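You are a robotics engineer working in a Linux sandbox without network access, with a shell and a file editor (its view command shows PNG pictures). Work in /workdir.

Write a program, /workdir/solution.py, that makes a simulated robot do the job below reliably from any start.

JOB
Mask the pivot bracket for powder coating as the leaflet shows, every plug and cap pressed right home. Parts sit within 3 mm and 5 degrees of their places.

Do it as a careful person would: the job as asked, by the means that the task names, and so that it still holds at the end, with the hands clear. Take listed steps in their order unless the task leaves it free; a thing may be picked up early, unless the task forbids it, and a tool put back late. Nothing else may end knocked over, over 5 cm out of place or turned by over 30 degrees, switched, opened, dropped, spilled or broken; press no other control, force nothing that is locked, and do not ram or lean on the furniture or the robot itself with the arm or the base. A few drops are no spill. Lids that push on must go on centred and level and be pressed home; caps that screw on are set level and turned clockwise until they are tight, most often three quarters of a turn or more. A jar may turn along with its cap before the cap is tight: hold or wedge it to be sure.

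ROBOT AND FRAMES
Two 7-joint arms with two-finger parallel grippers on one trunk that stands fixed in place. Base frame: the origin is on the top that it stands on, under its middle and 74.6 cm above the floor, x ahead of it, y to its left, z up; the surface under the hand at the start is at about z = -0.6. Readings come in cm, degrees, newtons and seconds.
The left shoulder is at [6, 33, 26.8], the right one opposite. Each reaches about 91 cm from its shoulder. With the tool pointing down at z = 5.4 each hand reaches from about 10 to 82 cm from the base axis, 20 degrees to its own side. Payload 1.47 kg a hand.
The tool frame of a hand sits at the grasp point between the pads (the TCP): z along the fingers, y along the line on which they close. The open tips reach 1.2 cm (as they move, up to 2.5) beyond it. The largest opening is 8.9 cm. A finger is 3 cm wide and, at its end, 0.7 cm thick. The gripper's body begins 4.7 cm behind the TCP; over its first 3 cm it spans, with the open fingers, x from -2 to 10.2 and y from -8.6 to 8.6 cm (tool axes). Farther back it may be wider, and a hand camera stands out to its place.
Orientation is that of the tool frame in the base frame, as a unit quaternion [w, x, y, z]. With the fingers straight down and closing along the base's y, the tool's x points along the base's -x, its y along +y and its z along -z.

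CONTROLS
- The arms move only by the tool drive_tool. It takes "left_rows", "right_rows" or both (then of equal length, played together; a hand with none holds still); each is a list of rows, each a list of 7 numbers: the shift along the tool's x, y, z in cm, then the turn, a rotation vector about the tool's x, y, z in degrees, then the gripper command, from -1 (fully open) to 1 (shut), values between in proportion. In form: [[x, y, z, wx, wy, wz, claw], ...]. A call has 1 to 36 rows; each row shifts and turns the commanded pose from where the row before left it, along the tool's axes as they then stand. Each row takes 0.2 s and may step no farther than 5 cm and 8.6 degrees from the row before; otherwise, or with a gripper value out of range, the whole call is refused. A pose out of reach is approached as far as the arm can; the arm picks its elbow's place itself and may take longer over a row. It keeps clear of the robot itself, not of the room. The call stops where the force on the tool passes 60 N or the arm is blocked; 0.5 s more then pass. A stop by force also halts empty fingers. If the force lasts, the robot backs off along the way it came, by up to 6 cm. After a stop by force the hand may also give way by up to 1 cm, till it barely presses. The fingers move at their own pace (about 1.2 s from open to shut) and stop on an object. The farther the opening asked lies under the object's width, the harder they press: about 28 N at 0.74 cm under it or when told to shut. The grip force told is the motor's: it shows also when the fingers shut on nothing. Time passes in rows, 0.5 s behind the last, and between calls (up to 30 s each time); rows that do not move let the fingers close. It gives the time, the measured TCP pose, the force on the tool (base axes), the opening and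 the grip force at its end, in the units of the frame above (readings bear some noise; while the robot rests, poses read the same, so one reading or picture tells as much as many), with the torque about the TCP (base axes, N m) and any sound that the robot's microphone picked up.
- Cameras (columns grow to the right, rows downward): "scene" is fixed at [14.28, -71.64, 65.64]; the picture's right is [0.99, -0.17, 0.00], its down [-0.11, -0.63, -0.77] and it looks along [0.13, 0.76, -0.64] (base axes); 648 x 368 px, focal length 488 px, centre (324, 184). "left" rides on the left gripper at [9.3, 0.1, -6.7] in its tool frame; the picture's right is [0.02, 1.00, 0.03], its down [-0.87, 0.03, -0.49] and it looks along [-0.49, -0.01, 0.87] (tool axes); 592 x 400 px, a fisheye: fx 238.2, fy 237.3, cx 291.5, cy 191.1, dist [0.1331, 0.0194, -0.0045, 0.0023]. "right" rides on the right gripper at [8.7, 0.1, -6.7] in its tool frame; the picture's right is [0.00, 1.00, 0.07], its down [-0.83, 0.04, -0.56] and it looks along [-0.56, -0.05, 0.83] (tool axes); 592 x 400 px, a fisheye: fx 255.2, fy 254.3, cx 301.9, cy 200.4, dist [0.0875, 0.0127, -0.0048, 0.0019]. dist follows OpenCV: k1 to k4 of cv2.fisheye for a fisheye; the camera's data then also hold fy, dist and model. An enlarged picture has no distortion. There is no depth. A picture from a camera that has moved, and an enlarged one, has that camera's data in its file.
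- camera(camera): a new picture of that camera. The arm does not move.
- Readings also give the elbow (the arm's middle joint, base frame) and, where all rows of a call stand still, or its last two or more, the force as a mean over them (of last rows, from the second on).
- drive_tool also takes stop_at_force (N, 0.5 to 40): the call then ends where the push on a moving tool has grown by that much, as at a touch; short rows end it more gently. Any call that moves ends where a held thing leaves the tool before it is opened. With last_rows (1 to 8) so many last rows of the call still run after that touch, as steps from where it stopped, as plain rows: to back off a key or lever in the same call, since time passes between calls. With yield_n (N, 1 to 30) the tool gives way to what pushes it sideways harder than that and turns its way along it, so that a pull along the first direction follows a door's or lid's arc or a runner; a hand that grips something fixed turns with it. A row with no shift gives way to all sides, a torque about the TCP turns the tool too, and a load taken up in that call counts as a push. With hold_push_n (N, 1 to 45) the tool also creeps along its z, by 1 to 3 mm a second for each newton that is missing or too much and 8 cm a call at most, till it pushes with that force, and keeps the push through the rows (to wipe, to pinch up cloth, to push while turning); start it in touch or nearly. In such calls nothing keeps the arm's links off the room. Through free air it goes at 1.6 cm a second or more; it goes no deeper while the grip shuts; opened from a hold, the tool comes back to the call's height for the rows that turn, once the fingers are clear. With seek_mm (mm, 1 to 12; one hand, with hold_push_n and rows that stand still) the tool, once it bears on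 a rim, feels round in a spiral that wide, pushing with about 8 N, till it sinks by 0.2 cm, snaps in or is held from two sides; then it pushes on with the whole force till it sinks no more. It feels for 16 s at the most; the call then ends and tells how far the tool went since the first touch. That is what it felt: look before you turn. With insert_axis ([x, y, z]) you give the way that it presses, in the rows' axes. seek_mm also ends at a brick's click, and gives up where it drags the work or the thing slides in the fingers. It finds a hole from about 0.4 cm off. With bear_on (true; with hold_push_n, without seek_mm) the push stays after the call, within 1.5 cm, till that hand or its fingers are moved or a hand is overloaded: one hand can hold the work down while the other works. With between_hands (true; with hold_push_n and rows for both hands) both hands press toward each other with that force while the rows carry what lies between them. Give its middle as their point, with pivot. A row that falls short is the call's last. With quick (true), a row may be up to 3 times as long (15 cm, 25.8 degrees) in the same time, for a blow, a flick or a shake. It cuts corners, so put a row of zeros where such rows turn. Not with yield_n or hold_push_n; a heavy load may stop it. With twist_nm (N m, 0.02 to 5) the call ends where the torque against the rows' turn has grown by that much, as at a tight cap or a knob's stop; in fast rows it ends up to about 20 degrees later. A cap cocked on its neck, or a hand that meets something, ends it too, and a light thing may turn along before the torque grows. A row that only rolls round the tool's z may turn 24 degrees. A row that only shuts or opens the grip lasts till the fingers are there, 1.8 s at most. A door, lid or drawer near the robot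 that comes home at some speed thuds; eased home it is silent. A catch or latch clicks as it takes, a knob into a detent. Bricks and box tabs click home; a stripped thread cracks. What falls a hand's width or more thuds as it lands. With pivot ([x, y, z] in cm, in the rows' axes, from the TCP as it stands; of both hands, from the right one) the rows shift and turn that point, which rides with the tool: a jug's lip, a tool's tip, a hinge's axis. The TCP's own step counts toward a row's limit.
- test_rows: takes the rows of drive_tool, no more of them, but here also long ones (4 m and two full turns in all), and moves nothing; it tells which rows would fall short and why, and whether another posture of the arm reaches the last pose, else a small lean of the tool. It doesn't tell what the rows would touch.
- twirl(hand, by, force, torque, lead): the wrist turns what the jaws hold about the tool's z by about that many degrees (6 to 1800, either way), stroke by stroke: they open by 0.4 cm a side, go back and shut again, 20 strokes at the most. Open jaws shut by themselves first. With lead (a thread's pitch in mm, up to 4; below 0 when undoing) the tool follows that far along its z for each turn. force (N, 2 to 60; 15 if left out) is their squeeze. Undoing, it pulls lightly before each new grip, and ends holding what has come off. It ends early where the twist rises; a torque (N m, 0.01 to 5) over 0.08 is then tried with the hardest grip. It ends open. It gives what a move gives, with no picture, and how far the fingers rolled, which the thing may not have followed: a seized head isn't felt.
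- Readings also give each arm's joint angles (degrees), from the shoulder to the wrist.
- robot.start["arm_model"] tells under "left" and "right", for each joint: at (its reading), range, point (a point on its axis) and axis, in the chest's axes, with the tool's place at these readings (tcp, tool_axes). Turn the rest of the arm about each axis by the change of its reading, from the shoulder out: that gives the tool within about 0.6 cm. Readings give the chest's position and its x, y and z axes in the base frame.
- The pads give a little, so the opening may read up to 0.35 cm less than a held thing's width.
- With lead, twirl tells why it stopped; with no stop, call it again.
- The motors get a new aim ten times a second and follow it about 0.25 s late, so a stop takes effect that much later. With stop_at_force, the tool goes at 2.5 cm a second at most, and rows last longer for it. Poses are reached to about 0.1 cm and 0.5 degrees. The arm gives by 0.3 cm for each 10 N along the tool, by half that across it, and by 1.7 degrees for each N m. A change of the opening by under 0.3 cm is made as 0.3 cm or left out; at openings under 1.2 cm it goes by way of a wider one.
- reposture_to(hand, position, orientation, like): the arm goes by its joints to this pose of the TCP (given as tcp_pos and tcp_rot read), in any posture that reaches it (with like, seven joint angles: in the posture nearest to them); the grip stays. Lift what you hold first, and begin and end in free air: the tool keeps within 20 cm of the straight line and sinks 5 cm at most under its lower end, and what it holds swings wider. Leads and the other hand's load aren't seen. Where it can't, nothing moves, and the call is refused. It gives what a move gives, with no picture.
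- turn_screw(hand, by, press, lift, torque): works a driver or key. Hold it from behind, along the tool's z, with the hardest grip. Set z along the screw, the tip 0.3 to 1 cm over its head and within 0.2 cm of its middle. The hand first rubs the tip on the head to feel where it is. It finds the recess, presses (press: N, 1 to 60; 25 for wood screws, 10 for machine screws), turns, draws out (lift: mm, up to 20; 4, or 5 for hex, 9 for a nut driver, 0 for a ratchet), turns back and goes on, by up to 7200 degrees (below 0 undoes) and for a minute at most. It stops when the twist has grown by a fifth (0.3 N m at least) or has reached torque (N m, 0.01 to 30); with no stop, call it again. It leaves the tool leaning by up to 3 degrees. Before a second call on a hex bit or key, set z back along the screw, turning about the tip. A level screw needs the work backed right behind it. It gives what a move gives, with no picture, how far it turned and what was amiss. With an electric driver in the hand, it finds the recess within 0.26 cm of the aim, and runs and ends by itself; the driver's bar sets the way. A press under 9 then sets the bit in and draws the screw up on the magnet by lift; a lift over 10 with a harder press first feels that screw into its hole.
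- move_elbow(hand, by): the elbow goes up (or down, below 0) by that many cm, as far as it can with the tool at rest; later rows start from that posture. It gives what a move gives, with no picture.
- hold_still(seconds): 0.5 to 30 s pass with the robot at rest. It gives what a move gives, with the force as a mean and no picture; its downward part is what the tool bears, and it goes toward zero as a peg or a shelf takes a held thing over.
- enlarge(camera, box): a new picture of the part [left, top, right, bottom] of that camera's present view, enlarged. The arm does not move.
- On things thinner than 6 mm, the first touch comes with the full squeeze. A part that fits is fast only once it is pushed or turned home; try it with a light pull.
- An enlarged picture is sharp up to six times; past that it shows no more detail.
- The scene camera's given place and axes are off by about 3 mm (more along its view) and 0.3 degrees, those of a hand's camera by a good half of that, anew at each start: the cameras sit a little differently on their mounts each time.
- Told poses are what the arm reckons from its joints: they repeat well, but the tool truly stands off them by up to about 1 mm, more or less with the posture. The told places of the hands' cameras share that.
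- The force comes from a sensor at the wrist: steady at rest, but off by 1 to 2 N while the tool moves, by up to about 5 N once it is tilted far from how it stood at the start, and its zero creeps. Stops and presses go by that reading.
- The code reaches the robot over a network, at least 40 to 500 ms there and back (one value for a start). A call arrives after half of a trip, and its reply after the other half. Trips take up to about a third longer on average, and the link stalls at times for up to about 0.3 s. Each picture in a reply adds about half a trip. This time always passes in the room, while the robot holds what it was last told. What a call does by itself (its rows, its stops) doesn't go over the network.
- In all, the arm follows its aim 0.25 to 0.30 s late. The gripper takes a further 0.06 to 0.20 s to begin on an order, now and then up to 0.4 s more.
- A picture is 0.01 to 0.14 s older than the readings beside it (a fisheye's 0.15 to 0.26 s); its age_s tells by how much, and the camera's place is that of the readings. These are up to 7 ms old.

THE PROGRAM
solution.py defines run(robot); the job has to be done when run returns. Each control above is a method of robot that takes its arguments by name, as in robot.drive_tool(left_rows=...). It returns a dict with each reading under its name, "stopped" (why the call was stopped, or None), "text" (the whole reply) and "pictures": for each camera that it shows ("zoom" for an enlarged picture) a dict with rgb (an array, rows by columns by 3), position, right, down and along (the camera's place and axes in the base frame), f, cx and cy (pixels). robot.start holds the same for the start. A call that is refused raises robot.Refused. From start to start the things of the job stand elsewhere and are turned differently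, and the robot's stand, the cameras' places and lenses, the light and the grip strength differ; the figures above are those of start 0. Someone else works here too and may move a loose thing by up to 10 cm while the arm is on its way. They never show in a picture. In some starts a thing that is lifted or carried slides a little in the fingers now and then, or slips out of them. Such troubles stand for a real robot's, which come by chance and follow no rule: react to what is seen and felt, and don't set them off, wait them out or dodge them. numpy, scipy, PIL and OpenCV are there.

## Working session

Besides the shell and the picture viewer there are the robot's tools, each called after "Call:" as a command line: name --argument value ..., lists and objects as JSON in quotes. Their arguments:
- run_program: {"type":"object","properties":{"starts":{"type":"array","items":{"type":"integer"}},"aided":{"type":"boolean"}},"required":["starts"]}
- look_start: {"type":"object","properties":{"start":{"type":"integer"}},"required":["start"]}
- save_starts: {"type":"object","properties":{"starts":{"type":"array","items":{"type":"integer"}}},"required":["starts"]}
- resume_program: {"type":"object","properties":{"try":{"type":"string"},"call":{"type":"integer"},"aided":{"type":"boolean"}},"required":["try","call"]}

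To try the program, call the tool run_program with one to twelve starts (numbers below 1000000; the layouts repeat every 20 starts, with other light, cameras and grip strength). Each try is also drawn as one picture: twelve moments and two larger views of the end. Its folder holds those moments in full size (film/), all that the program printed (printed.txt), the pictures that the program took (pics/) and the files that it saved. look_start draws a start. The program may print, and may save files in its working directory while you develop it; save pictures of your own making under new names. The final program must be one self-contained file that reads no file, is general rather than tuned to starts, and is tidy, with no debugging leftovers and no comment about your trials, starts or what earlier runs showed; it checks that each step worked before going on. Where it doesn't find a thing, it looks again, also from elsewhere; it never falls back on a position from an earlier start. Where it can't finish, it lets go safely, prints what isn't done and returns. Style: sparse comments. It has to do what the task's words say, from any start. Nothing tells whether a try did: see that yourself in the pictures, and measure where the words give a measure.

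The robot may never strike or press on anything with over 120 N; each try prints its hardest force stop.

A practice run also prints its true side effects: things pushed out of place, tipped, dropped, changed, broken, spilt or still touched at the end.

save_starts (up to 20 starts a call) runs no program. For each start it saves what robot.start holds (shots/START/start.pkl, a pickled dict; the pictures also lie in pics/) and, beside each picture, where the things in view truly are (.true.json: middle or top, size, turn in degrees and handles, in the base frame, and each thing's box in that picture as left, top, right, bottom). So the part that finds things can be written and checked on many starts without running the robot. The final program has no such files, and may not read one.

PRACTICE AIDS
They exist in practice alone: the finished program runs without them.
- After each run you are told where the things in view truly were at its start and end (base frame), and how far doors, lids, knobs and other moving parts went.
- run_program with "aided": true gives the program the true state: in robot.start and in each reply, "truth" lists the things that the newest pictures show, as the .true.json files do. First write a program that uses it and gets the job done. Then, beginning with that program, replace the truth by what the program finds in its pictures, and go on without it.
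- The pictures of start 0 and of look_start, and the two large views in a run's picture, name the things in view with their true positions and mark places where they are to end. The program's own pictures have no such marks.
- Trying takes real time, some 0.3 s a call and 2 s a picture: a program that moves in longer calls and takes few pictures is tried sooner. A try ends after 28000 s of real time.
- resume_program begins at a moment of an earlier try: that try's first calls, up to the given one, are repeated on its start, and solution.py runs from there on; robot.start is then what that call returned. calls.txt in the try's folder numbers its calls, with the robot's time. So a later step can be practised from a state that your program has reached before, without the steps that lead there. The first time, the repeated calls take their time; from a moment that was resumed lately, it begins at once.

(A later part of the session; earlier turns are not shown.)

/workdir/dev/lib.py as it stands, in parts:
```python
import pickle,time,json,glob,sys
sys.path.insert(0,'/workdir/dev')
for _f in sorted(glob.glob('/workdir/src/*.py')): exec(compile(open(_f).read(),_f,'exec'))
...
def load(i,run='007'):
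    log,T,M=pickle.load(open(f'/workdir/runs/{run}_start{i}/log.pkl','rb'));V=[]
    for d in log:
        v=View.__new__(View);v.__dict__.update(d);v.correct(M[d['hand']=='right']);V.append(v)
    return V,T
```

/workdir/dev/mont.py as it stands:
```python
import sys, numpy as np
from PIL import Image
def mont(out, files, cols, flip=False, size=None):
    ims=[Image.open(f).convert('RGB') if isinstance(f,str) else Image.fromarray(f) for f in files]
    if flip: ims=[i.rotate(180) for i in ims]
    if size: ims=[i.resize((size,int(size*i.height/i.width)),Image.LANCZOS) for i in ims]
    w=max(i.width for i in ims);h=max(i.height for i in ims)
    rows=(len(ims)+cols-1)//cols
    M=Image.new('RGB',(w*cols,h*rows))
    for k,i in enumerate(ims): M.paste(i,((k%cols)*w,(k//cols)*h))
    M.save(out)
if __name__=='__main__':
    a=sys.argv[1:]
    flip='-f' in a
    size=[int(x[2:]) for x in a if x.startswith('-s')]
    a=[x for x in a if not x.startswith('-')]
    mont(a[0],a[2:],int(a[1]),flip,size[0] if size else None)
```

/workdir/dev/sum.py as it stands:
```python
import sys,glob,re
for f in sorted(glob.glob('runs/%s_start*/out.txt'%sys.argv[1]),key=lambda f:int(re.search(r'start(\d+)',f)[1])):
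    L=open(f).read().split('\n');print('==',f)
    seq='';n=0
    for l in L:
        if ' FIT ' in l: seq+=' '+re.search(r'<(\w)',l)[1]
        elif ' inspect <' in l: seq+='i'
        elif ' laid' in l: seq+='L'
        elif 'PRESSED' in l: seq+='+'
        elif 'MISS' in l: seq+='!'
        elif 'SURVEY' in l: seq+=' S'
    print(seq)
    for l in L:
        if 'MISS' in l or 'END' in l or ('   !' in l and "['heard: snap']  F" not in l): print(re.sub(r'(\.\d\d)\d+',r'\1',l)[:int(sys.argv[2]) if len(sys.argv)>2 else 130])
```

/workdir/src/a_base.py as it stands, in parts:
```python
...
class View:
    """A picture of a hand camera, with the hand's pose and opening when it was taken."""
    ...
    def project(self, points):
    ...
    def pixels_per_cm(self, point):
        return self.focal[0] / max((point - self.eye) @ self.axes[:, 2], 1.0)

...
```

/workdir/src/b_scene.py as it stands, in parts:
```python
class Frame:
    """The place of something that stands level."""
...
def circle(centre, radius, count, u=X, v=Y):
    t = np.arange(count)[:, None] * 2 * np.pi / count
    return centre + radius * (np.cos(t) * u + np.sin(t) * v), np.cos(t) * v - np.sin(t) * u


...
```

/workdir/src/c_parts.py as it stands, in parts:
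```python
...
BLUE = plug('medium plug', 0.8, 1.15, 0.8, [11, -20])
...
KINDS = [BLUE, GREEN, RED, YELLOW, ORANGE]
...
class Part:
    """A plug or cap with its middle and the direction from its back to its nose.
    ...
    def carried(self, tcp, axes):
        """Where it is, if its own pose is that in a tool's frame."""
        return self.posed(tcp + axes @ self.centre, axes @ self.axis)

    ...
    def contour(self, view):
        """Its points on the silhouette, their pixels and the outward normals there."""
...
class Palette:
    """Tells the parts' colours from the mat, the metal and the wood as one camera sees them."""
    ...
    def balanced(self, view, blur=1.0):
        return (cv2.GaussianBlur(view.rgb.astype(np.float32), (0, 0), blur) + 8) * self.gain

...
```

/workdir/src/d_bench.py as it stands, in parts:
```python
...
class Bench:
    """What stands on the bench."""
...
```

Call:
run_program --starts '[0,1,2,3,5,6]' --aided true

```text
start 0: the program ran to its end; ended at 1081 s after 905 calls; force stops 1, the hardest at 60 N; side effects: none; picture: runs/017_start0/film.png
truly, at the start (base frame, cm): medium masking plug middle [30.1, 33.5, 1.7], turned 82.0 degrees; medium masking plug middle [33.2, 29.0, 1.7], turned 137.0 degrees; large masking plug middle [40.1, 40.7, 1.1], turned 110.0 degrees; small masking plug middle [22.5, 35.0, 1.7], turned -147.0 degrees; small masking plug middle [25.6, 30.5, 1.7], turned 156.0 degrees; small masking plug middle [28.7, 25.9, 1.7], turned -22.0 degrees; small masking plug middle [17.9, 31.9, 1.7], turned 41.0 degrees; small masking plug middle [21.0, 27.4, 1.7], turned -6.0 degrees; thin masking cap middle [30.6, -23.7, 2.6], turned -138.0 degrees; thin masking cap middle [30.9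, -29.2, 1.9], turned 174.0 degrees; thin masking cap middle [24.3, -28.7, 2.6], turned -19.0 degrees; thin masking cap middle [26.9, -31.5, 2.6], turned 11.0 degrees; wide masking cap middle [29.0, -18.7, 2.9], turned -9.0 degrees; wide masking cap middle [20.5, -24.3, 2.2], turned -49.0 degrees; leaflet middle [60.2, 1.0, 12.7], turned -81.0 degrees; plug board middle [25.6, 30.5, 0.3], turned -56.0 degrees
truly, at the end (base frame, cm): medium masking plug middle [37.7, -8.2, 5.6], turned -87.0 degrees; medium masking plug middle [36.7, 11.0, 5.6], turned 93.0 degrees; large masking plug middle [36.1, 1.3, 4.1], turned 5.0 degrees; small masking plug middle [31.0, 11.1, 2.3], turned -119.0 degrees; small masking plug middle [32.0, -8.9, 2.3], turned 171.0 degrees; small masking plug middle [31.1, 1.1, 2.3], turned -68.0 degrees; small masking plug middle [41.5, -2.9, 8.3], turned -36.0 degrees; small masking plug middle [41.1, 6.1, 8.3], turned 23.0 degrees; thin masking cap middle [35.8, 6.3, 3.2], turned -52.0 degrees; thin masking cap middle [31.5, -3.9, 3.2], turned 144.0 degrees; thin masking cap middle [31.0, 6.1, 3.3], turned -9.0 degrees; thin masking cap middle [36.3, -3.7, 3.2], turned 131.0 degrees; wide masking cap middle [40.8, 12.0, 9.6], turned 7.0 degrees; wide masking cap middle [41.8, -8.9, 9.5], turned -46.0 degrees; plug board middle [25.6, 30.5, 0.3], turned -56.0 degrees; peg board middle [26.4, -26.4, 0.8], turned -70.0 degrees

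start 1: the program ran to its end; ended at 1016 s after 821 calls; force stops 0; side effects: none; picture: runs/017_start1/film.png
truly, at the start (base frame, cm): medium masking plug middle [28.4, 11.1, 2.1], turned 80.0 degrees; medium masking plug middle [24.9, 6.8, 2.1], turned -95.0 degrees; large masking plug middle [40.4, 26.1, 1.5], turned 86.0 degrees; small masking plug middle [27.5, 18.8, 2.1], turned -177.0 degrees; small masking plug middle [24.1, 14.5, 2.1], turned -68.0 degrees; small masking plug middle [20.6, 10.2, 2.1], turned -52.0 degrees; small masking plug middle [23.2, 22.2, 2.1], turned 113.0 degrees; small masking plug middle [19.8, 17.9, 2.1], turned 79.0 degrees; thin masking cap middle [35.9, -40.0, 2.3], turned 158.0 degrees; thin masking cap middle [32.9, -45.8, 3.0], turned -84.0 degrees; thin masking cap middle [27.2, -39.5, 2.3], turned -140.0 degrees; thin masking cap middle [28.0, -47.8, 3.0], turned -75.0 degrees; wide masking cap middle [32.6, -37.3, 3.3], turned 150.0 degrees; wide masking cap middle [29.6, -36.0, 3.3], turned 168.0 degrees; peg board middle [31.0, -41.1, 1.3], turned -89.0 degrees; plug board middle [24.1, 14.5, 0.8], turned -129.0 degrees
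truly, at the end (base frame, cm): medium masking plug middle [40.9, -2.5, 6.0], turned 96.0 degrees; medium masking plug middle [42.7, -21.6, 6.1], turned -85.0 degrees; large masking plug middle [40.7, -12.2, 4.5], turned -3.0 degrees; small masking plug middle [35.7, -12.6, 2.7], turned 153.0 degrees; small masking plug middle [37.0, -22.5, 2.8], turned -83.0 degrees; small masking plug middle [45.5, -7.2, 8.7], turned -52.0 degrees; small masking plug middle [35.2, -2.6, 2.7], turned 128.0 degrees; small masking plug middle [46.3, -16.2, 8.7], turned 139.0 degrees; thin masking cap middle [35.5, -7.6, 3.6], turned 161.0 degrees; thin masking cap middle [40.2, -7.2, 3.6], turned 125.0 degrees; thin masking cap middle [36.4, -17.6, 3.6], turned 118.0 degrees; thin masking cap middle [41.2, -17.2, 3.6], turned 15.0 degrees; wide masking cap middle [44.9, -1.2, 9.9], turned -88.0 degrees; wide masking cap middle [46.8, -22.2, 9.9], turned -117.0 degrees; peg board middle [31.0, -41.1, 1.3], turned -89.0 degrees; plug board middle [24.1, 14.5, 0.8], turned -129.0 degrees

start 2: the program ran to its end; ended at 952 s after 873 calls; force stops 3, the hardest at 67 N; side effects: none; picture: runs/017_start2/film.png
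truly, at the start (base frame, cm): medium masking plug middle [40.8, 27.5, 1.9], turned 128.0 degrees; medium masking plug middle [46.5, 15.1, 0.7], turned 106.0 degrees; large masking plug middle [54.1, 26.9, 1.3], turned -19.0 degrees; small masking plug middle [35.0, 32.7, 1.9], turned 58.0 degrees; small masking plug middle [35.3, 27.2, 1.9], turned -13.0 degrees; small masking plug middle [35.6, 21.7, 1.9], turned -176.0 degrees; small masking plug middle [39.0, 39.9, 0.4], turned 88.0 degrees; small masking plug middle [29.8, 26.8, 1.9], turned 97.0 degrees; thin masking cap middle [26.9, -35.5, 2.1], turned -109.0 degrees; thin masking cap middle [30.6, -39.5, 2.1], turned 162.0 degrees; thin masking cap middle [22.7, -31.2, 2.8], turned 96.0 degrees; thin masking cap middle [20.5, -37.4, 2.1], turned 47.0 degrees; wide masking cap middle [29.1, -30.5, 2.4], turned 22.0 degrees; wide masking cap middle [26.9, -27.1, 3.1], turned -109.0 degrees; leaflet middle [58.0, -14.5, 12.9], turned -100.0 degrees; plug board middle [35.3, 27.2, 0.5], turned -86.0 degrees
truly, at the end (base frame, cm): medium masking plug middle [37.5, 8.0, 5.8], turned 89.0 degrees; medium masking plug middle [37.1, -11.2, 5.8], turned -91.0 degrees; large masking plug middle [36.2, -1.6, 4.3], turned -124.0 degrees; small masking plug middle [31.8, 8.5, 2.5], turned -17.0 degrees; small masking plug middle [31.4, -11.5, 2.5], turned -74.0 degrees; small masking plug middle [31.2, -1.5, 2.5], turned 141.0 degrees; small masking plug middle [41.3, -6.2, 8.5], turned -162.0 degrees; small masking plug middle [41.5, 2.8, 8.5], turned 53.0 degrees; thin masking cap middle [31.5, 3.5, 3.4], turned -142.0 degrees; thin masking cap middle [36.1, -6.6, 3.5], turned -177.0 degrees; thin masking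 cap middle [36.3, 3.4, 3.4], turned -16.0 degrees; thin masking cap middle [31.3, -6.5, 3.4], turned -165.0 degrees; wide masking cap middle [41.2, -12.2, 9.7], turned 125.0 degrees; wide masking cap middle [41.6, 8.8, 9.7], turned -93.0 degrees; peg board middle [26.7, -33.3, 1.0], turned -100.0 degrees; plug board middle [35.3, 27.2, 0.5], turned -86.0 degrees

start 3: the program ran to its end; ended at 1100 s after 1033 calls; force stops 0; side effects: none; picture: runs/017_start3/film.png
truly, at the start (base frame, cm): medium masking plug middle [40.3, 29.9, 2.1], turned -18.0 degrees; medium masking plug middle [41.1, 24.5, 2.1], turned 53.0 degrees; large masking plug middle [39.4, 35.3, 2.1], turned -121.0 degrees; small masking plug middle [34.0, 34.5, 2.1], turned 45.0 degrees; small masking plug middle [34.8, 29.0, 2.1], turned -150.0 degrees; small masking plug middle [35.7, 23.6, 2.1], turned 113.0 degrees; small masking plug middle [22.2, 41.0, 0.6], turned 110.0 degrees; small masking plug middle [29.4, 28.2, 2.1], turned 40.0 degrees; thin masking cap middle [24.4, -20.4, 2.3], turned -122.0 degrees; thin masking cap middle [20.1, -28.7, 3.0], turned 52.0 degrees; thin masking cap middle [17.4, -20.9, 3.0], turned -88.0 degrees; thin masking cap middle [16.3, -24.3, 3.0], turned 35.0 degrees; wide masking cap middle [22.7, -17.4, 3.3], turned 46.0 degrees; wide masking cap middle [17.0, -15.3, 3.3], turned 0.0 degrees; leaflet middle [58.8, -11.7, 13.1], turned -91.0 degrees; plug board middle [34.8, 29.0, 0.7], turned -81.0 degrees
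truly, at the end (base frame, cm): medium masking plug middle [36.2, -7.8, 6.0], turned -98.0 degrees; medium masking plug middle [38.7, 11.2, 6.0], turned 82.0 degrees; large masking plug middle [36.3, 1.9, 4.5], turned 119.0 degrees; small masking plug middle [30.5, -7.4, 2.7], turned -45.0 degrees; small masking plug middle [33.1, 12.4, 2.7], turned 134.0 degrees; small masking plug middle [31.4, 2.6, 2.7], turned 68.0 degrees; small masking plug middle [42.1, 50.1, 0.6], turned 144.0 degrees; small masking plug middle [42.1, 5.7, 8.7], turned -11.0 degrees; thin masking cap middle [30.9, -2.4, 3.6], turned -153.0 degrees; thin masking cap middle [35.7, -3.1, 3.7], turned 157.0 degrees; thin masking cap middle [37.0, 6.8, 3.6], turned 123.0 degrees; thin masking cap middle [32.3, 7.5, 3.6], turned -24.0 degrees; wide masking cap middle [42.9, 11.6, 10.0], turned 31.0 degrees; wide masking cap middle [40.1, -9.2, 10.0], turned -60.0 degrees; plug board middle [34.8, 29.0, 0.7], turned -81.0 degrees; peg board middle [19.4, -21.1, 1.2], turned -96.0 degrees
Not done: a hole has no small plug pressed home.

start 5: the program ran to its end; ended at 1466 s after 1199 calls; force stops 1, the hardest at 60 N; side effects: none; picture: runs/017_start5/film.png
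truly, at the start (base frame, cm): medium masking plug middle [43.6, 19.3, 1.9], turned 6.0 degrees; medium masking plug middle [45.2, 9.7, 0.7], turned 53.0 degrees; large masking plug middle [44.1, 24.8, 1.9], turned 31.0 degrees; small masking plug middle [38.6, 25.3, 1.9], turned -142.0 degrees; small masking plug middle [38.1, 19.8, 1.9], turned 41.0 degrees; small masking plug middle [27.8, 11.0, 0.5], turned -41.0 degrees; small masking plug middle [28.2, 34.1, 0.5], turned -175.0 degrees; small masking plug middle [32.6, 20.2, 1.9], turned 39.0 degrees; thin masking cap middle [32.0, -38.5, 0.3], turned -107.0 degrees; thin masking cap middle [23.9, -41.4, 2.8], turned -115.0 degrees; thin masking cap middle [21.1, -37.0, 2.8], turned 131.0 degrees; thin masking cap middle [17.4, -38.1, 2.8], turned 93.0 degrees; wide masking cap middle [27.2, -33.7, 3.1], turned -103.0 degrees; wide masking cap middle [25.7, -29.2, 3.1], turned 9.0 degrees; plug board middle [38.1, 19.8, 0.6], turned -95.0 degrees; leaflet middle [60.3, -5.1, 12.9], turned -92.0 degrees
truly, at the end (base frame, cm): medium masking plug middle [38.7, 0.5, 5.9], turned -99.0 degrees; medium masking plug middle [35.6, -18.5, 5.9], turned 81.0 degrees; large masking plug middle [36.1, -8.8, 4.3], turned -74.0 degrees; small masking plug middle [31.1, -8.0, 2.5], turned 173.0 degrees; small masking plug middle [29.9, -17.9, 2.5], turned -20.0 degrees; small masking plug middle [41.9, -5.2, 8.5], turned -120.0 degrees; small masking plug middle [46.0, 36.1, 0.5], turned 123.0 degrees; small masking plug middle [33.1, 1.8, 2.5], turned -37.0 degrees; thin masking cap middle [30.5, -13.0, 3.5], turned 104.0 degrees; thin masking cap middle [36.9, -3.9, 3.4], turned 19.0 degrees; thin masking cap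 middle [35.3, -13.7, 3.5], turned 22.0 degrees; thin masking cap middle [32.1, -3.1, 3.5], turned 108.0 degrees; wide masking cap middle [42.9, 0.7, 9.8], turned -89.0 degrees; wide masking cap middle [39.5, -20.0, 9.7], turned -6.0 degrees; peg board middle [24.0, -36.8, 1.1], turned -126.0 degrees; plug board middle [38.1, 19.8, 0.6], turned -95.0 degrees
Not done: a hole has no small plug pressed home.

start 6: the program ran to its end; ended at 1190 s after 868 calls; force stops 1, the hardest at 60 N; side effects: none; picture: runs/017_start6/film.png
truly, at the start (base frame, cm): medium masking plug middle [32.6, 17.7, 1.5], turned 65.0 degrees; medium masking plug middle [28.3, 14.3, 1.5], turned 51.0 degrees; large masking plug middle [47.1, 31.6, 0.9], turned -93.0 degrees; small masking plug middle [33.4, 25.5, 1.5], turned 8.0 degrees; small masking plug middle [29.1, 22.0, 1.5], turned 29.0 degrees; small masking plug middle [24.8, 18.5, 1.5], turned -160.0 degrees; small masking plug middle [45.8, 39.8, 0.1], turned -32.0 degrees; small masking plug middle [25.6, 26.3, 1.5], turned -76.0 degrees; thin masking cap middle [23.7, -20.1, 2.4], turned 48.0 degrees; thin masking cap middle [20.4, -24.0, 2.4], turned 61.0 degrees; thin masking cap middle [17.9, -19.3, 2.4], turned 172.0 degrees; thin masking cap middle [19.2, -33.9, -0.1], turned -118.0 degrees; wide masking cap middle [22.7, -15.2, 2.7], turned -84.0 degrees; wide masking cap middle [18.3, -12.8, 2.7], turned 130.0 degrees; leaflet middle [61.9, 2.6, 12.5], turned -100.0 degrees; plug board middle [29.1, 22.0, 0.1], turned -141.0 degrees
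truly, at the end (base frame, cm): medium masking plug middle [40.1, 3.9, 5.4], turned 80.0 degrees; medium masking plug middle [36.6, -15.0, 5.4], turned 80.0 degrees; large masking plug middle [37.3, -5.3, 3.9], turned 162.0 degrees; small masking plug middle [32.3, -4.4, 2.1], turned -52.0 degrees; small masking plug middle [30.9, -14.3, 2.1], turned -31.0 degrees; small masking plug middle [43.2, -1.8, 8.1], turned 170.0 degrees; small masking plug middle [41.6, -10.7, 8.1], turned -175.0 degrees; small masking plug middle [34.5, 5.4, 2.1], turned -87.0 degrees; thin masking cap middle [38.2, -0.4, 3.0], turned 168.0 degrees; thin masking cap middle [36.3, -10.2, 3.0], turned 117.0 degrees; thin masking cap middle [33.4, 0.5, 3.0], turned 126.0 degrees; thin masking cap middle [31.6, -9.4, 3.0], turned 64.0 degrees; wide masking cap middle [44.3, 4.1, 9.3], turned -84.0 degrees; wide masking cap middle [40.5, -16.6, 9.3], turned 116.0 degrees; plug board middle [29.1, 22.0, 0.1], turned -141.0 degrees; peg board middle [18.6, -19.9, 0.6], turned -102.0 degrees
```

```bash
cd /workdir && python3 dev/sum.py 017 110 | awk '/^==/{n=0} n++<12||/END/'
```

```text
== runs/017_start0/out.txt
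 mi+ mi+ li+ si+ si+ si+ si+ si+ ti+ ti+ ti+ tL ti+ wi+ wi+
 596    ! ['heard: snap'] stopped in row 2 (left hand): the force on the tool passed its limit at 60 N (the re
1081 END 14 (<F [36.    1.36  1.86] 3.1> <F [36.09  1.29  1.79] 2.8>) cpu 70 elbow 35.69
== runs/017_start1/out.txt
 mi+ mi+ li+ si+ si+ si+ si+ si+ ti+ ti+ ti+ tL ti+ wi+ wi+
1016 END 14 (<F [ 40.73 -12.15   2.2 ] 5.4> <F [ 40.75 -12.19   2.23] 5.2>) cpu 57 elbow 17.91
== runs/017_start2/out.txt
 mi+ mi+ li+ si+ si+ si+ si+ si+ ti+ ti+ ti+ tL ti+ wL wi+ w! wi+
 679    ! ['heard: snap'] stopped in row 1 (right hand): the force on the tool passed its limit at 60 N (the r
 773    ! ['heard: snap'] stopped in row 2 (right hand): the force on the tool passed its limit at 60 N (the r
 865    ! ['heard: snap'] stopped in row 2 (right hand): the force on the tool passed its limit at 67 N (the r
 884    ! [] stopped in row 14 (right hand): the arm was blocked (arm near the robot's body); the comma F [ 0.
 884 MISS in go : stopped in row 14 (right hand): the arm was blocked (arm near the robot's body); the command
 952 END 14 (<F [36.16 -1.61  1.95] -1.0> <F [36.2  -1.62  1.97] -1.0>) cpu 61 elbow 35.91
== runs/017_start3/out.txt
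 mi+ mi+ li+ si+ si+ si+ si+ sL sL sL sL sL sL S S S S ti+ ti+ ti+ t! t! tL ti+ wi+ wi+
 887 MISS in fit_one : the part cannot be taken from here | [ 22.58 -18.11  17.78] 125.02 -5 [   2.2  -64.5   
 895 MISS in fit_one : the part cannot be taken from here | [ 22.63 -18.16  17.85] 124.89 -5 [   3.3  -64.    
1100 END 13 (<F [36.37  1.95  2.14] -7.6> <F [36.37  1.92  2.19] -7.6>) cpu 115 elbow 31.09
== runs/017_start5/out.txt
 mi+ mL miiiiiiii!L mi+ li+ si+ si+ si+ sL sL sL sL si+ sL sL sL S S S S ti+ ti+ ti+ tL ti+ wi+ wi+
 290 MISS in insert : the part does not go on | [ 31.94 -17.82   7.54] -189.02 10.99 [  38.6   37.1   26.3   9
 430    ! ['heard: snap'] stopped in row 2 (left hand): the force on the tool passed its limit at 60 N (the re
1466 END 13 (<F [36.13 -8.81  2.  ] -9.0> <F [36.09 -8.71  2.04] -9.1>) cpu 121 elbow 33.22
== runs/017_start6/out.txt
 mi+ mi+ li+ si+ si+ si+ si+ sL si+ tiiii+ ti+ ti+ tL ti+ wi+ wi+
 776    ! ['heard: snap'] stopped in row 2 (right hand): the force on the tool passed its limit at 60 N (the r
1190 END 14 (<F [37.24 -5.35  1.65] -10.5> <F [37.26 -5.32  1.59] -10.6>) cpu 57 elbow 22.89
```

```bash
cd /workdir && grep "plan" runs/017_start3/out.txt | grep small | sed -n '5,12p' | sed 's/true-est.*->/->/' | cut -c1-200; grep "plan" runs/017_start5/out.txt | grep small | sed -n '4,20p' | sed 's/true-est.*->/->/'| cut -c1-200;  awk '$1>195&&$1<250' runs/017_start5/out.txt | cut -c1-200; grep -B1 -A9 "inspect <stud" runs/017_start6/out.txt | head -16 | cut -c1-200; grep -h "slid" runs/017*/out.txt | wc -l
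```

```text
 444  plan seat <small plug [22.26 41.06  0.56] tilt 96 h -9 s0.90> -> None 0s
 444  plan free <small plug [22.26 41.06  0.56] tilt 96 h -9 s0.90> -> (3.79 <H 1.3 2.2> ([21.08 41.24  2.68] -8.59 -20)) 0s
 471  plan seat <small plug [42.02 50.11  0.56] tilt 96 h 25 s0.92> -> (6.46 <H 1.3 2.2> ([40.03 49.18  2.53] 25.24 55)) 0s
 471  plan free <small plug [42.02 50.11  0.56] tilt 96 h 25 s0.92> -> (2.52 <H 1.3 2.2> ([40.57 49.43  2.28] 25.24 0)) 0s
 493  plan seat <small plug [41.98 49.97  0.56] tilt 96 h 25 s0.91> -> (6.47 <H 1.3 2.2> ([39.98 49.04  2.53] 24.92 55)) 0s
 493  plan free <small plug [41.98 49.97  0.56] tilt 96 h 25 s0.91> -> (2.52 <H 1.3 2.2> ([40.52 49.3   2.28] 24.92 0)) 0s
 516  plan seat <small plug [42.01 49.98  0.56] tilt 96 h 26 s0.93> -> (6.47 <H 1.3 2.2> ([40.02 49.03  2.53] 25.51 55)) 0s
 516  plan free <small plug [42.01 49.98  0.56] tilt 96 h 26 s0.93> -> (2.52 <H 1.3 2.2> ([40.56 49.29  2.28] 25.51 0)) 0s
 617  plan seat <small plug [28.2  34.05  0.42] tilt 96 h 6 s0.94> -> None 0s
 617  plan free <small plug [28.2  34.05  0.42] tilt 96 h 6 s0.94> -> (2.95 <H 1.3 2.2> ([26.81 33.91  2.38] 5.94 -10)) 0s
 648  plan seat <small plug [27.87 11.01  0.42] tilt 96 h 140 s0.84> -> None 0s
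 648  plan free <small plug [27.87 11.01  0.42] tilt 96 h 140 s0.84> -> (3.21 <H 3.4 4.3> ([27.87 11.01  2.14] 230.21 0)) 0s
 688  plan seat <small plug [45.95 36.19  0.42] tilt 96 h 6 s0.94> -> (6.46 <H 1.3 2.2> ([43.76 35.97  2.39] 5.63 55)) 0s
 688  plan free <small plug [45.95 36.19  0.42] tilt 96 h 6 s0.94> -> (2.52 <H 1.3 2.2> ([44.36 36.03  2.14] 5.63 0)) 0s
 722  plan seat <small plug [20.21 -3.8   0.46] tilt 96 h -68 s0.93> -> None 1s
 722  plan free <small plug [20.21 -3.8   0.46] tilt 96 h -68 s0.93> -> (2.61 <H 1.3 2.2> ([19.61 -2.31  2.18] 111.90 0)) 0s
 767  plan seat <small plug [16.04  9.91  0.42] tilt 96 h 77 s0.94> -> (5.94 <H 1.3 2.2> ([15.55  7.77  2.28] 77.14 60)) 0s
 842  plan seat <small plug [46.07 35.94  0.42] tilt 96 h 5 s0.86> -> (6.48 <H 1.3 2.2> ([43.88 35.75  2.39] 5.01 55)) 0s
 842  plan free <small plug [46.07 35.94  0.42] tilt 96 h 5 s0.86> -> (2.52 <H 1.3 2.2> ([44.48 35.8   2.14] 5.01 0)) 0s
 874  plan seat <small plug [46.12 36.02  0.42] tilt 96 h 5 s0.94> -> (6.47 <H 1.3 2.2> ([43.93 35.85  2.39] 4.64 55)) 0s
 874  plan free <small plug [46.12 36.02  0.42] tilt 96 h 5 s0.94> -> (2.52 <H 1.3 2.2> ([44.52 35.9   2.14] 4.64 0)) 0s
 902  plan seat <small plug [46.04 36.06  0.42] tilt 96 h 4 s0.93> -> (6.47 <H 1.3 2.2> ([43.85 35.89  2.39] 4.43 55)) 0s
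 902  plan free <small plug [46.04 36.06  0.42] tilt 96 h 4 s0.93> -> (2.52 <H 1.3 2.2> ([44.45 35.93  2.14] 4.43 0)) 0s
 211  picked [-1.76 -0.    1.5 ] lean -101 w 1.54 20.7 true-est [0.04 0.03 0.06] tilt 101
 220      slid [-0.05 -0.1   0.26] tilt err -6 F [0.1 0.4 0.5] 1.54 20.9
 222  inspect <side port [ 1.1 -9.6]> yaw -189 tilt 11 dheld [0.17 0.02 0.23] dlean 0.2 s0.33 dframe [0.09 0.01 0.01] w 1.54 21.6 true-est [ 0.2  -0.01  0.06] tilt 83
 228   push 5 0.75/3 0.72/8 lat [ 0.01 -0.01 -0.06] 4N
 230  inspect <side port [ 1.1 -9.6]> yaw -189 tilt 11 dheld [-0.01 -0.04 -0.02] dlean -0.0 s0.35 dframe [ 0.06 -0.01  0.  ] w 1.57 21.6 true-est [ 0.18 -0.01 -0.  ] tilt 84
 236   push 5 0.77/4 0.76/7 lat [ 0.01 -0.01 -0.05] 2N
 239  inspect <side port [ 1.1 -9.6]> yaw -189 tilt 11 dheld [-0.02  0.03 -0.02] dlean 0.0 s0.33 dframe [ 0.06 -0.    0.01] w 1.57 21.3 true-est [0.24 0.03 0.01] tilt 84
 245   push 5 0.81/4 0.79/8 lat [ 0.   -0.04 -0.02] 3N
 248  inspect <side port [ 1.1 -9.6]> yaw -189 tilt 11 dheld [ 0.01 -0.02  0.02] dlean -0.1 s0.32 dframe [ 0.05  0.   -0.01] w 1.57 22.3 true-est [ 0.19 -0.04  0.02] tilt 84
 696  picked [-0.4   0.    2.04] lean 10 w 1.17 8.5 true-est [-0.01  0.05  0.03] tilt 0
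 703  inspect <stud [0. 5.]> yaw 150 tilt -10 dheld [-0.03 -0.05 -0.02] dlean -0.9 s0.60 dframe [0.11 0.03 0.  ] w 1.17 8.0 true-est [0.02 0.03 0.06] tilt 1
 711   push 5 1.13/9 lat [ 0.04  0.11 -0.01] 3N
 713   push 17 1.12/14 1.12/20 lat [ 0.04  0.08 -0.01] 2N
 717  inspect <stud [0. 5.]> yaw 150 tilt -10 dheld [-0.03  0.03 -0.02] dlean -0.1 s0.52 dframe [ 0.1   0.02 -0.  ] w 1.33 17.2 true-est [-0.11  0.03  0.03] tilt 1
 725   push 5 1.12/5 1.12/9 lat [-0.02  0.09  0.  ] 0N
 726   push 17 1.11/18 lat [-0.02  0.1   0.  ] 2N
 729  inspect <stud [0. 5.]> yaw 150 tilt -10 dheld [ 0.01 -0.01  0.02] dlean 0.2 s0.51 dframe [ 0.11  0.02 -0.  ] w 1.33 17.2 true-est [-0.13  0.07  0.08] tilt 1
 736   push 5 1.05/4 1.05/11 lat [-0.03  0.08  0.01] 3N
 738   push 17 1.04/19 lat [-0.01  0.08  0.  ] 3N
 740  inspect <stud [0. 5.]> yaw 150 tilt -10 dheld [-0.02  0.   -0.  ] dlean -0.4 s0.47 dframe [ 0.11  0.02 -0.  ] w 1.33 17.6 true-est [ 0.05  0.04 -0.  ] tilt 1
 750   push 5 1.07/4 0.49/4 0.35/10 lat [ 0.02  0.   -0.  ] 3N
 753   push 17 0.28/14 -0.27/9 lat [ 0.04 -0.06 -0.01] 3N
 756      slid [-0.21  0.05 -0.01] tilt err -0 F [ 0.91 -0.2  -0.16] 2.08 0.0
 760  seated [ 0.03 -0.02  0.93] 3 s0.85 true-est [ 0.11 -0.08  0.84] tilt 1
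 776    ! ['heard: snap'] stopped in row 2 (right hand): the force on the tool passed its limit at 60 N (the reading F [0.4 0.  0.1]
60
```

```bash
cd /workdir && grep -h "push 50\|push 46" runs/017_start[0125]/out.txt | cut -c1-150 | awk 'NR%2==0'; grep "slid" runs/017*/out.txt | sed 's/runs.017_//;s/.out.txt//' | cut -c1-110
```

```text
 203   push 46 0.61/16 0.48/20 0.43/24 0.37/28 0.32/32 0.28/35 -0.07/37 lat [-0.05  0.02 -0.09] 0N
 341   push 50 1.00/10 0.96/15 0.88/22 0.80/28 0.40/25 lat [-0.03  0.14 -0.  ] 2N
 467   push 50 0.98/10 0.97/15 0.92/20 0.85/25 0.80/32 0.39/30 lat [-0.05  0.24 -0.  ] 2N
 596   push 50 0.98/8 0.99/12 0.95/17 0.90/22 0.83/27 0.78/33 0.42/2 lat [-0.03  0.17 -0.  ] 1N
 737   push 50 1.40/4 1.21/8 1.07/12 0.76/12 0.48/12 lat [ 0.01 -0.12 -0.  ] 3N
 896   push 50 1.10/4 1.05/11 0.72/12 0.41/13 lat [-0.02 -0.08 -0.  ] 1N
1073   push 50 2.30/4 2.15/7 1.98/8 1.70/9 1.44/12 1.39/15 1.19/17 0.84/16 0.54/17 lat [0.07 0.01 0.  ] 5N
 197   push 46 0.75/9 0.71/10 0.64/14 0.55/18 0.22/17 lat [-0.02  0.05 -0.04] 1N
 338   push 50 1.01/6 0.98/11 0.84/15 0.70/17 0.46/19 lat [ 0.02  0.17 -0.  ] 2N
 456   push 50 0.99/6 0.91/10 0.69/13 0.44/14 lat [-0.01  0.07 -0.  ] 1N
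 577   push 50 1.03/4 1.01/10 0.93/14 0.86/17 0.67/17 0.47/22 lat [-0.05  0.02 -0.  ] 2N
 730   push 50 1.19/4 1.12/11 0.87/10 0.53/11 lat [ 0.07 -0.03 -0.  ] 1N
 886   push 50 1.03/5 0.72/7 0.45/9 lat [ 0.   -0.03 -0.  ] 2N
1003   push 50 1.39/4 1.11/6 0.78/7 0.50/8 lat [-0.  0.  0.] 2N
 171   push 46 0.74/16 0.54/17 0.25/20 -0.10/18 lat [ 0.   -0.03  0.01] 4N
 293   push 50 1.04/8 0.95/14 0.86/18 0.47/17 lat [-0.08  0.07 -0.  ] 2N
 389   push 50 0.99/8 0.89/14 0.47/11 lat [-0.09  0.13 -0.  ] 2N
 489   push 50 0.99/6 0.94/9 0.88/14 0.44/12 lat [ 0.02  0.15 -0.  ] 2N
 616   push 50 1.31/11 1.20/16 1.14/23 1.05/29 0.59/20 lat [ 0.04 -0.21 -0.01] 6N
 773   push 50 1.98/6 1.84/12 1.25/7 1.19/13 1.11/20 1.08/27 0.98/33 0.45/1 lat [ 0.12 -0.08 -0.  ] 1N
 942   push 50 1.70/5 1.61/9 1.53/17 1.47/21 1.38/27 0.71/18 0.51/23 lat [ 0.01 -0.03 -0.  ] 1N
 353   push 46 0.75/17 0.72/20 0.64/24 0.48/27 0.38/28 0.23/31 0.18/35 0.14/39 0.12/40 -0.17/40 lat [ 0.01 -0.04 -0.05] 2N
 489   push 50 1.05/8 1.02/12 0.97/19 0.91/23 0.86/29 0.44/26 lat [-0.03  0.09 -0.  ] 2N
 607   push 50 1.06/10 1.00/15 0.96/20 0.89/28 0.84/33 0.44/31 lat [ 0.05  0.12 -0.  ] 2N
1136   push 50 1.58/7 1.27/8 1.22/17 1.13/21 0.85/17 0.52/24 lat [ 0.02 -0.17 -0.  ] 3N
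1260   push 50 1.30/8 1.22/14 1.14/19 1.05/25 0.57/16 lat [-0.02 -0.14 -0.  ] 4N
1404   push 50 2.14/5 1.82/5 1.64/9 1.52/12 1.42/17 0.96/14 0.64/15 lat [-0.02 -0.14 -0.  ] 2N
start0: 116      slid [0.1  0.04 0.16] tilt err 0 F [-0.3 -0.2 -0.1] 1.57 18.5
start0: 128      slid [0.31 0.03 0.04] tilt err -1 F [-19.8  -3.2  -1.8] 1.57 19.6
start0: 183      slid [0.03 0.25 0.29] tilt err 0 F [-0.6 -0.8  0. ] 1.6 18.5
start0: 196      slid [0.21 0.23 0.24] tilt err 1 F [-16.6  -3.7   0.3] 1.6 19.8
start0: 198      slid [0.34 0.26 0.12] tilt err 3 F [-24.6  -2.8   0.6] 1.6 19.5
start0: 205      slid [0.37 0.27 0.18] tilt err 0 F [-4.1  1.2  0.8] 1.6 19.1
start0: 253      slid [-0.09  0.13  0.06] tilt err -0 F [-0.1 -0.4 -0.3] 1.96 21.6
start0: 318      slid [-0.19 -0.08  0.02] tilt err -0 F [-0.2  0.   1.1] 1.28 21.6
start0: 386      slid [-0.06 -0.28 -0.2 ] tilt err 1 F [ 0.29 -0.89  0.56] 2.0 0.1
start0: 496      slid [-0.17  0.01  0.02] tilt err -0 F [ 0.1 -0.5  0.2] 1.24 21.0
start0: 562      slid [-0.14 -0.07  0.26] tilt err 1 F [ 0.1 -0.7 -0.1] 1.28 22.2
start0: 647      slid [-0.15 -0.09 -0.14] tilt err 3 F [ 0.5 -1.8  9.2] 1.28 12.4
start0: 715      slid [-0.02  0.01 -0.  ] tilt err 4 F [ 0.2  1.4 -0.5] 1.31 13.6
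start0: 721      slid [-0.15  0.16 -0.03] tilt err 2 F [ 0.45  1.1  -0.71] 2.09 0.1
start0: 880      slid [-0.01  0.11 -0.17] tilt err 1 F [ 1.5  0.8 -2.4] 1.31 13.6
start0: 946      slid [ 0.28  0.   -0.16] tilt err 2 F [ 0.15  1.12 -0.28] 2.59 0.1
start0:1036      slid [ 0.18  0.08 -0.28] tilt err 3 F [ 0.26  1.35 -0.46] 2.65 0.1
start1: 200      slid [ 0.08 -0.08  0.14] tilt err 1 F [ 0.8  -0.53 -0.41] 2.26 0.1
start1: 774      slid [-0.1  -0.02  0.14] tilt err 2 F [ 0.99 -0.02 -1.16] 2.03 0.0
start1: 826      slid [-0.01  0.1  -0.16] tilt err -1 F [-0.3  0.2 -0.1] 2.5 4.3
start2: 161      slid [0.02 0.16 0.07] tilt err 0 F [ 0.1 -0.3  0.3] 1.6 19.4
start2: 168      slid [-0.19  0.11  0.08] tilt err 2 F [-17.2  -2.   -0.7] 1.6 19.1
start2: 170      slid [-0.38  0.09  0.08] tilt err 2 F [-19.7  -0.3   0.5] 1.6 18.7
start2: 476      slid [ 0.03 -0.07 -0.16] tilt err -0 F [-0.83 -0.4   0.6 ] 2.0 0.1
start2: 537      slid [ 0.15  0.02 -0.21] tilt err 1 F [-0.3 -0.6 12.9] 1.28 12.6
start2: 539      slid [ 0.41 -0.08 -0.34] tilt err 7 F [ 0.4  -0.2   0.18] 2.04 0.1
start2: 655      slid [ 0.11  0.11 -0.08] tilt err 2 F [-1.1 -1.4 12.2] 1.32 12.4
start2: 656      slid [ 0.38  0.09 -0.16] tilt err 2 F [-0.2  1.2 10.6] 1.28 12.6
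start2: 658      slid [ 0.73  0.04 -0.05] tilt err 10 F [ 0.63 -0.18  0.38] 2.04 0.1
start2: 751      slid [-0.   -0.09 -0.19] tilt err 3 F [ 1.9 -2.7 11.9] 1.32 12.6
start2: 752      slid [-0.17 -0.06 -0.14] tilt err 3 F [2.2 0.7 1. ] 1.28 12.5
start2: 754      slid [-0.34 -0.01 -0.2 ] tilt err 1 F [ 0.4 -0.8  2.7] 1.28 11.5
start2: 834      slid [-0.16  0.    0.06] tilt err -0 F [-0.3 -1.1 -0.7] 1.52 6.9
start2: 846      slid [-0.08  0.01 -0.17] tilt err 1 F [-0.6  -0.97  0.45] 2.64 0.0
start3: 120      slid [ 0.16  0.03 -0.14] tilt err -1 F [-27.9   5.4  -0.1] 1.59 17.5
start3: 124      slid [ 0.23 -0.14 -0.09] tilt err 0 F [-0.48 -0.52 -0.33] 2.28 0.0
start3: 164      slid [-0.06 -0.04  0.17] tilt err -0 F [0.1 0.  0. ] 1.59 17.5
start3: 171      slid [0.01 0.01 0.02] tilt err -0 F [-24.9   4.1   1.9] 1.59 16.8
start3: 173      slid [ 0.2   0.01 -0.09] tilt err 0 F [-31.5   5.2   1.1] 1.59 17.7
start3: 808      slid [-0.14 -0.1   0.04] tilt err 0 F [0.3 1.  1.2] 1.32 11.9
start3: 959      slid [-0.14 -0.05 -0.09] tilt err 1 F [ 0.2  0.1 -0.1] 1.32 11.0
start5: 128      slid [ 0.24 -0.05 -0.17] tilt err 0 F [-30.6   5.4   1.4] 1.6 19.6
start5: 220      slid [-0.05 -0.1   0.26] tilt err -6 F [0.1 0.4 0.5] 1.54 20.9
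start5: 305      slid [ 0.11 -0.04  0.32] tilt err 0 F [-0.14  0.24  0.62] 2.75 0.1
start5: 347      slid [0.17 0.01 0.07] tilt err -0 F [-26.6   4.6   2.4] 1.57 21.4
start5: 349      slid [0.38 0.01 0.17] tilt err -1 F [-31.1   4.3   0.7] 1.57 21.3
start5: 680      slid [ 0.16  0.05 -0.  ] tilt err -0 F [0.4  0.8  0.84] 4.51 0.1
start5:1174      slid [ 0.14  0.09 -0.1 ] tilt err 6 F [ 3.6 -0.4 13.6] 1.31 13.3
start5:1178      slid [ 0.06  0.15 -0.17] tilt err 2 F [-1.6  0.2  0. ] 1.31 13.4
start5:1294      slid [ 0.02 -0.18  0.01] tilt err -0 F [ 0.2 -1.9 -0.9] 2.53 5.6
start5:1295      slid [-0.23 -0.26  0.04] tilt err -1 F [ 0.12 -1.71 -1.39] 3.68 0.1
start5:1330      slid [-0.11 -0.1   0.1 ] tilt err -1 F [ 0.5 -1.6 -1.2] 1.31 13.2
start5:1440      slid [-0.13 -0.14 -0.31] tilt err 3 F [-0.02 -1.22 -1.24] 2.69 0.0
start6: 454      slid [-0.04  0.    0.19] tilt err -0 F [-0.5 -0.6 -0.2] 1.25 21.1
start6: 526      slid [-0.1  -0.02  0.15] tilt err -0 F [-0.53 -0.54 -0.21] 2.0 0.1
start6: 582      slid [-0.04 -0.27  0.05] tilt err 0 F [-0.37 -0.69 -0.34] 2.44 0.0
start6: 756      slid [-0.21  0.05 -0.01] tilt err -0 F [ 0.91 -0.2  -0.16] 2.08 0.0
start6: 972      slid [-0.05  0.53  0.01] tilt err 0 F [ 0.65 -0.27  0.42] 2.39 0.0
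start6:1021      slid [ 0.2  -0.08  0.1 ] tilt err -0 F [ 0.78  0.84 -1.33] 2.08 0.0
start6:1160      slid [-0.2   0.05  0.05] tilt err 0 F [ 0.67 -0.39  0.25] 2.65 0.0
```

```bash
cd /workdir && cat dev/lib.py | head -50; cat > dev/ins.py <<'EOF'
from lib import *
import glob,pickle
def ins(pat='runs/*/ins*.pkl'):
    out=[]
    for f in sorted(glob.glob('/workdir/'+pat)):
        d=pickle.load(open(f,'rb'));v=View.__new__(View);v.__dict__=d['view'];d['view']=v;k=d['kind']=KINDS[d['kind']]
        p=Palette.__new__(Palette);p.gain=d['gain'];p.last_wood=d['wood'];p.bench=Bench(Frame(*d['frame']),[]);d['pal']=p
        d['before']=Part(k,*d['before']);d['taken']=Part(k,*d['taken']);d['name']=f.split('/')[-2][1:].replace('_start','s')+'t%d'%d['t'];d['seat']=p.bench.seats[d['seat']]
        out.append(d)
    return out
def crop(d,img=None,half=2.8,size=300,parts=()):
    v=d['view'];g=d['before'].carried(v.tcp,v.tool);c=v.project(g.centre);h=half*v.pixels_per_cm(g.centre);z=size/2/h
    im=(255*(v.rgb/255.)**0.5).astype(np.uint8) if img is None else img
    o=cv2.warpAffine(im,np.c_[np.eye(2)*z,size/2-c*z],(size,size))
    if o.ndim==2:o=np.dstack([o]*3)
    o=np.ascontiguousarray(o)
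    for p,vv,col in parts:
        for q in (p.contour(vv)[1]-c)*z+size/2: cv2.circle(o,tuple(int(round(x)) for x in q),1,col,-1)
    cv2.putText(o,d['name'],(2,12),0,0.45,(255,255,255));return o
EOF
cat > dev/t10.py <<'EOF'
from ins import *
D=ins();print(len(D),D[0]['truth'],D[0]['view'].rgb.shape)
S=[d for d in D if d['kind'] is BLUE];S=S[:10]+S[-3:-1]
ims=[]
for d in S:
    v=d['view'];ims.append(crop(d,size=260,parts=[(d['before'].carried(v.tcp,v.tool),v,(255,255,0))]))
for d in S:
    r,g,b=np.moveaxis(d['pal'].balanced(d['view'],1.2),-1,0)
    ims.append(crop(d,np.clip(np.log(b/r)*300+40,0,255).astype(np.uint8),size=260))
mont('/tmp/m.png',ims,6)
EOF
cd dev && python3 t10.py
```

```text
import pickle,time,json,glob,sys
sys.path.insert(0,'/workdir/dev')
for _f in sorted(glob.glob('/workdir/src/*.py')): exec(compile(open(_f).read(),_f,'exec'))
from mont import mont
np.set_printoptions(suppress=True,linewidth=200,precision=2)
def start_views(i):
    s=pickle.load(open(f'/workdir/shots/{i}/start.pkl','rb'))
    class R: start=s
    o=[]
    for h in ('left','right'):
        a=Arm(R,h);o.append(View(s['pictures'][h],a.tcp,a.axes,8.88,a.mount))
    return o
def truth(i):
    T={}
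    for c in ['scene','left','right']:
        for t in json.load(open(f'/workdir/shots/{i}/pics/000_{c}.true.json'))['things']: T[(t['name'],tuple(t['centre']))]=t
    return list(T.values())
def dots(im,uv,col=(255,0,255),r=12):
    for q in np.reshape(uv,(-1,2)):
        if np.abs(q).max()<3000: cv2.circle(im,tuple((q*16).round().astype(int)),r,col,-1,cv2.LINE_AA,4)
    return im
S10=[0,1,2,4,5,7,9,13,16,17]
def load(i,run='007'):
    log,T,M=pickle.load(open(f'/workdir/runs/{run}_start{i}/log.pkl','rb'));V=[]
    for d in log:
        v=View.__new__(View);v.__dict__.update(d);v.correct(M[d['hand']=='right']);V.append(v)
    return V,T
93 {'name': 'medium masking plug', 'centre': [34.2, 10.8, 5.6], 'size': [2.3, 2.3, 3.4], 'yaw': 94.0, 'tilt': 90, 'foot_top_z': [4.2, 7.0]} (592, 592, 3)
```

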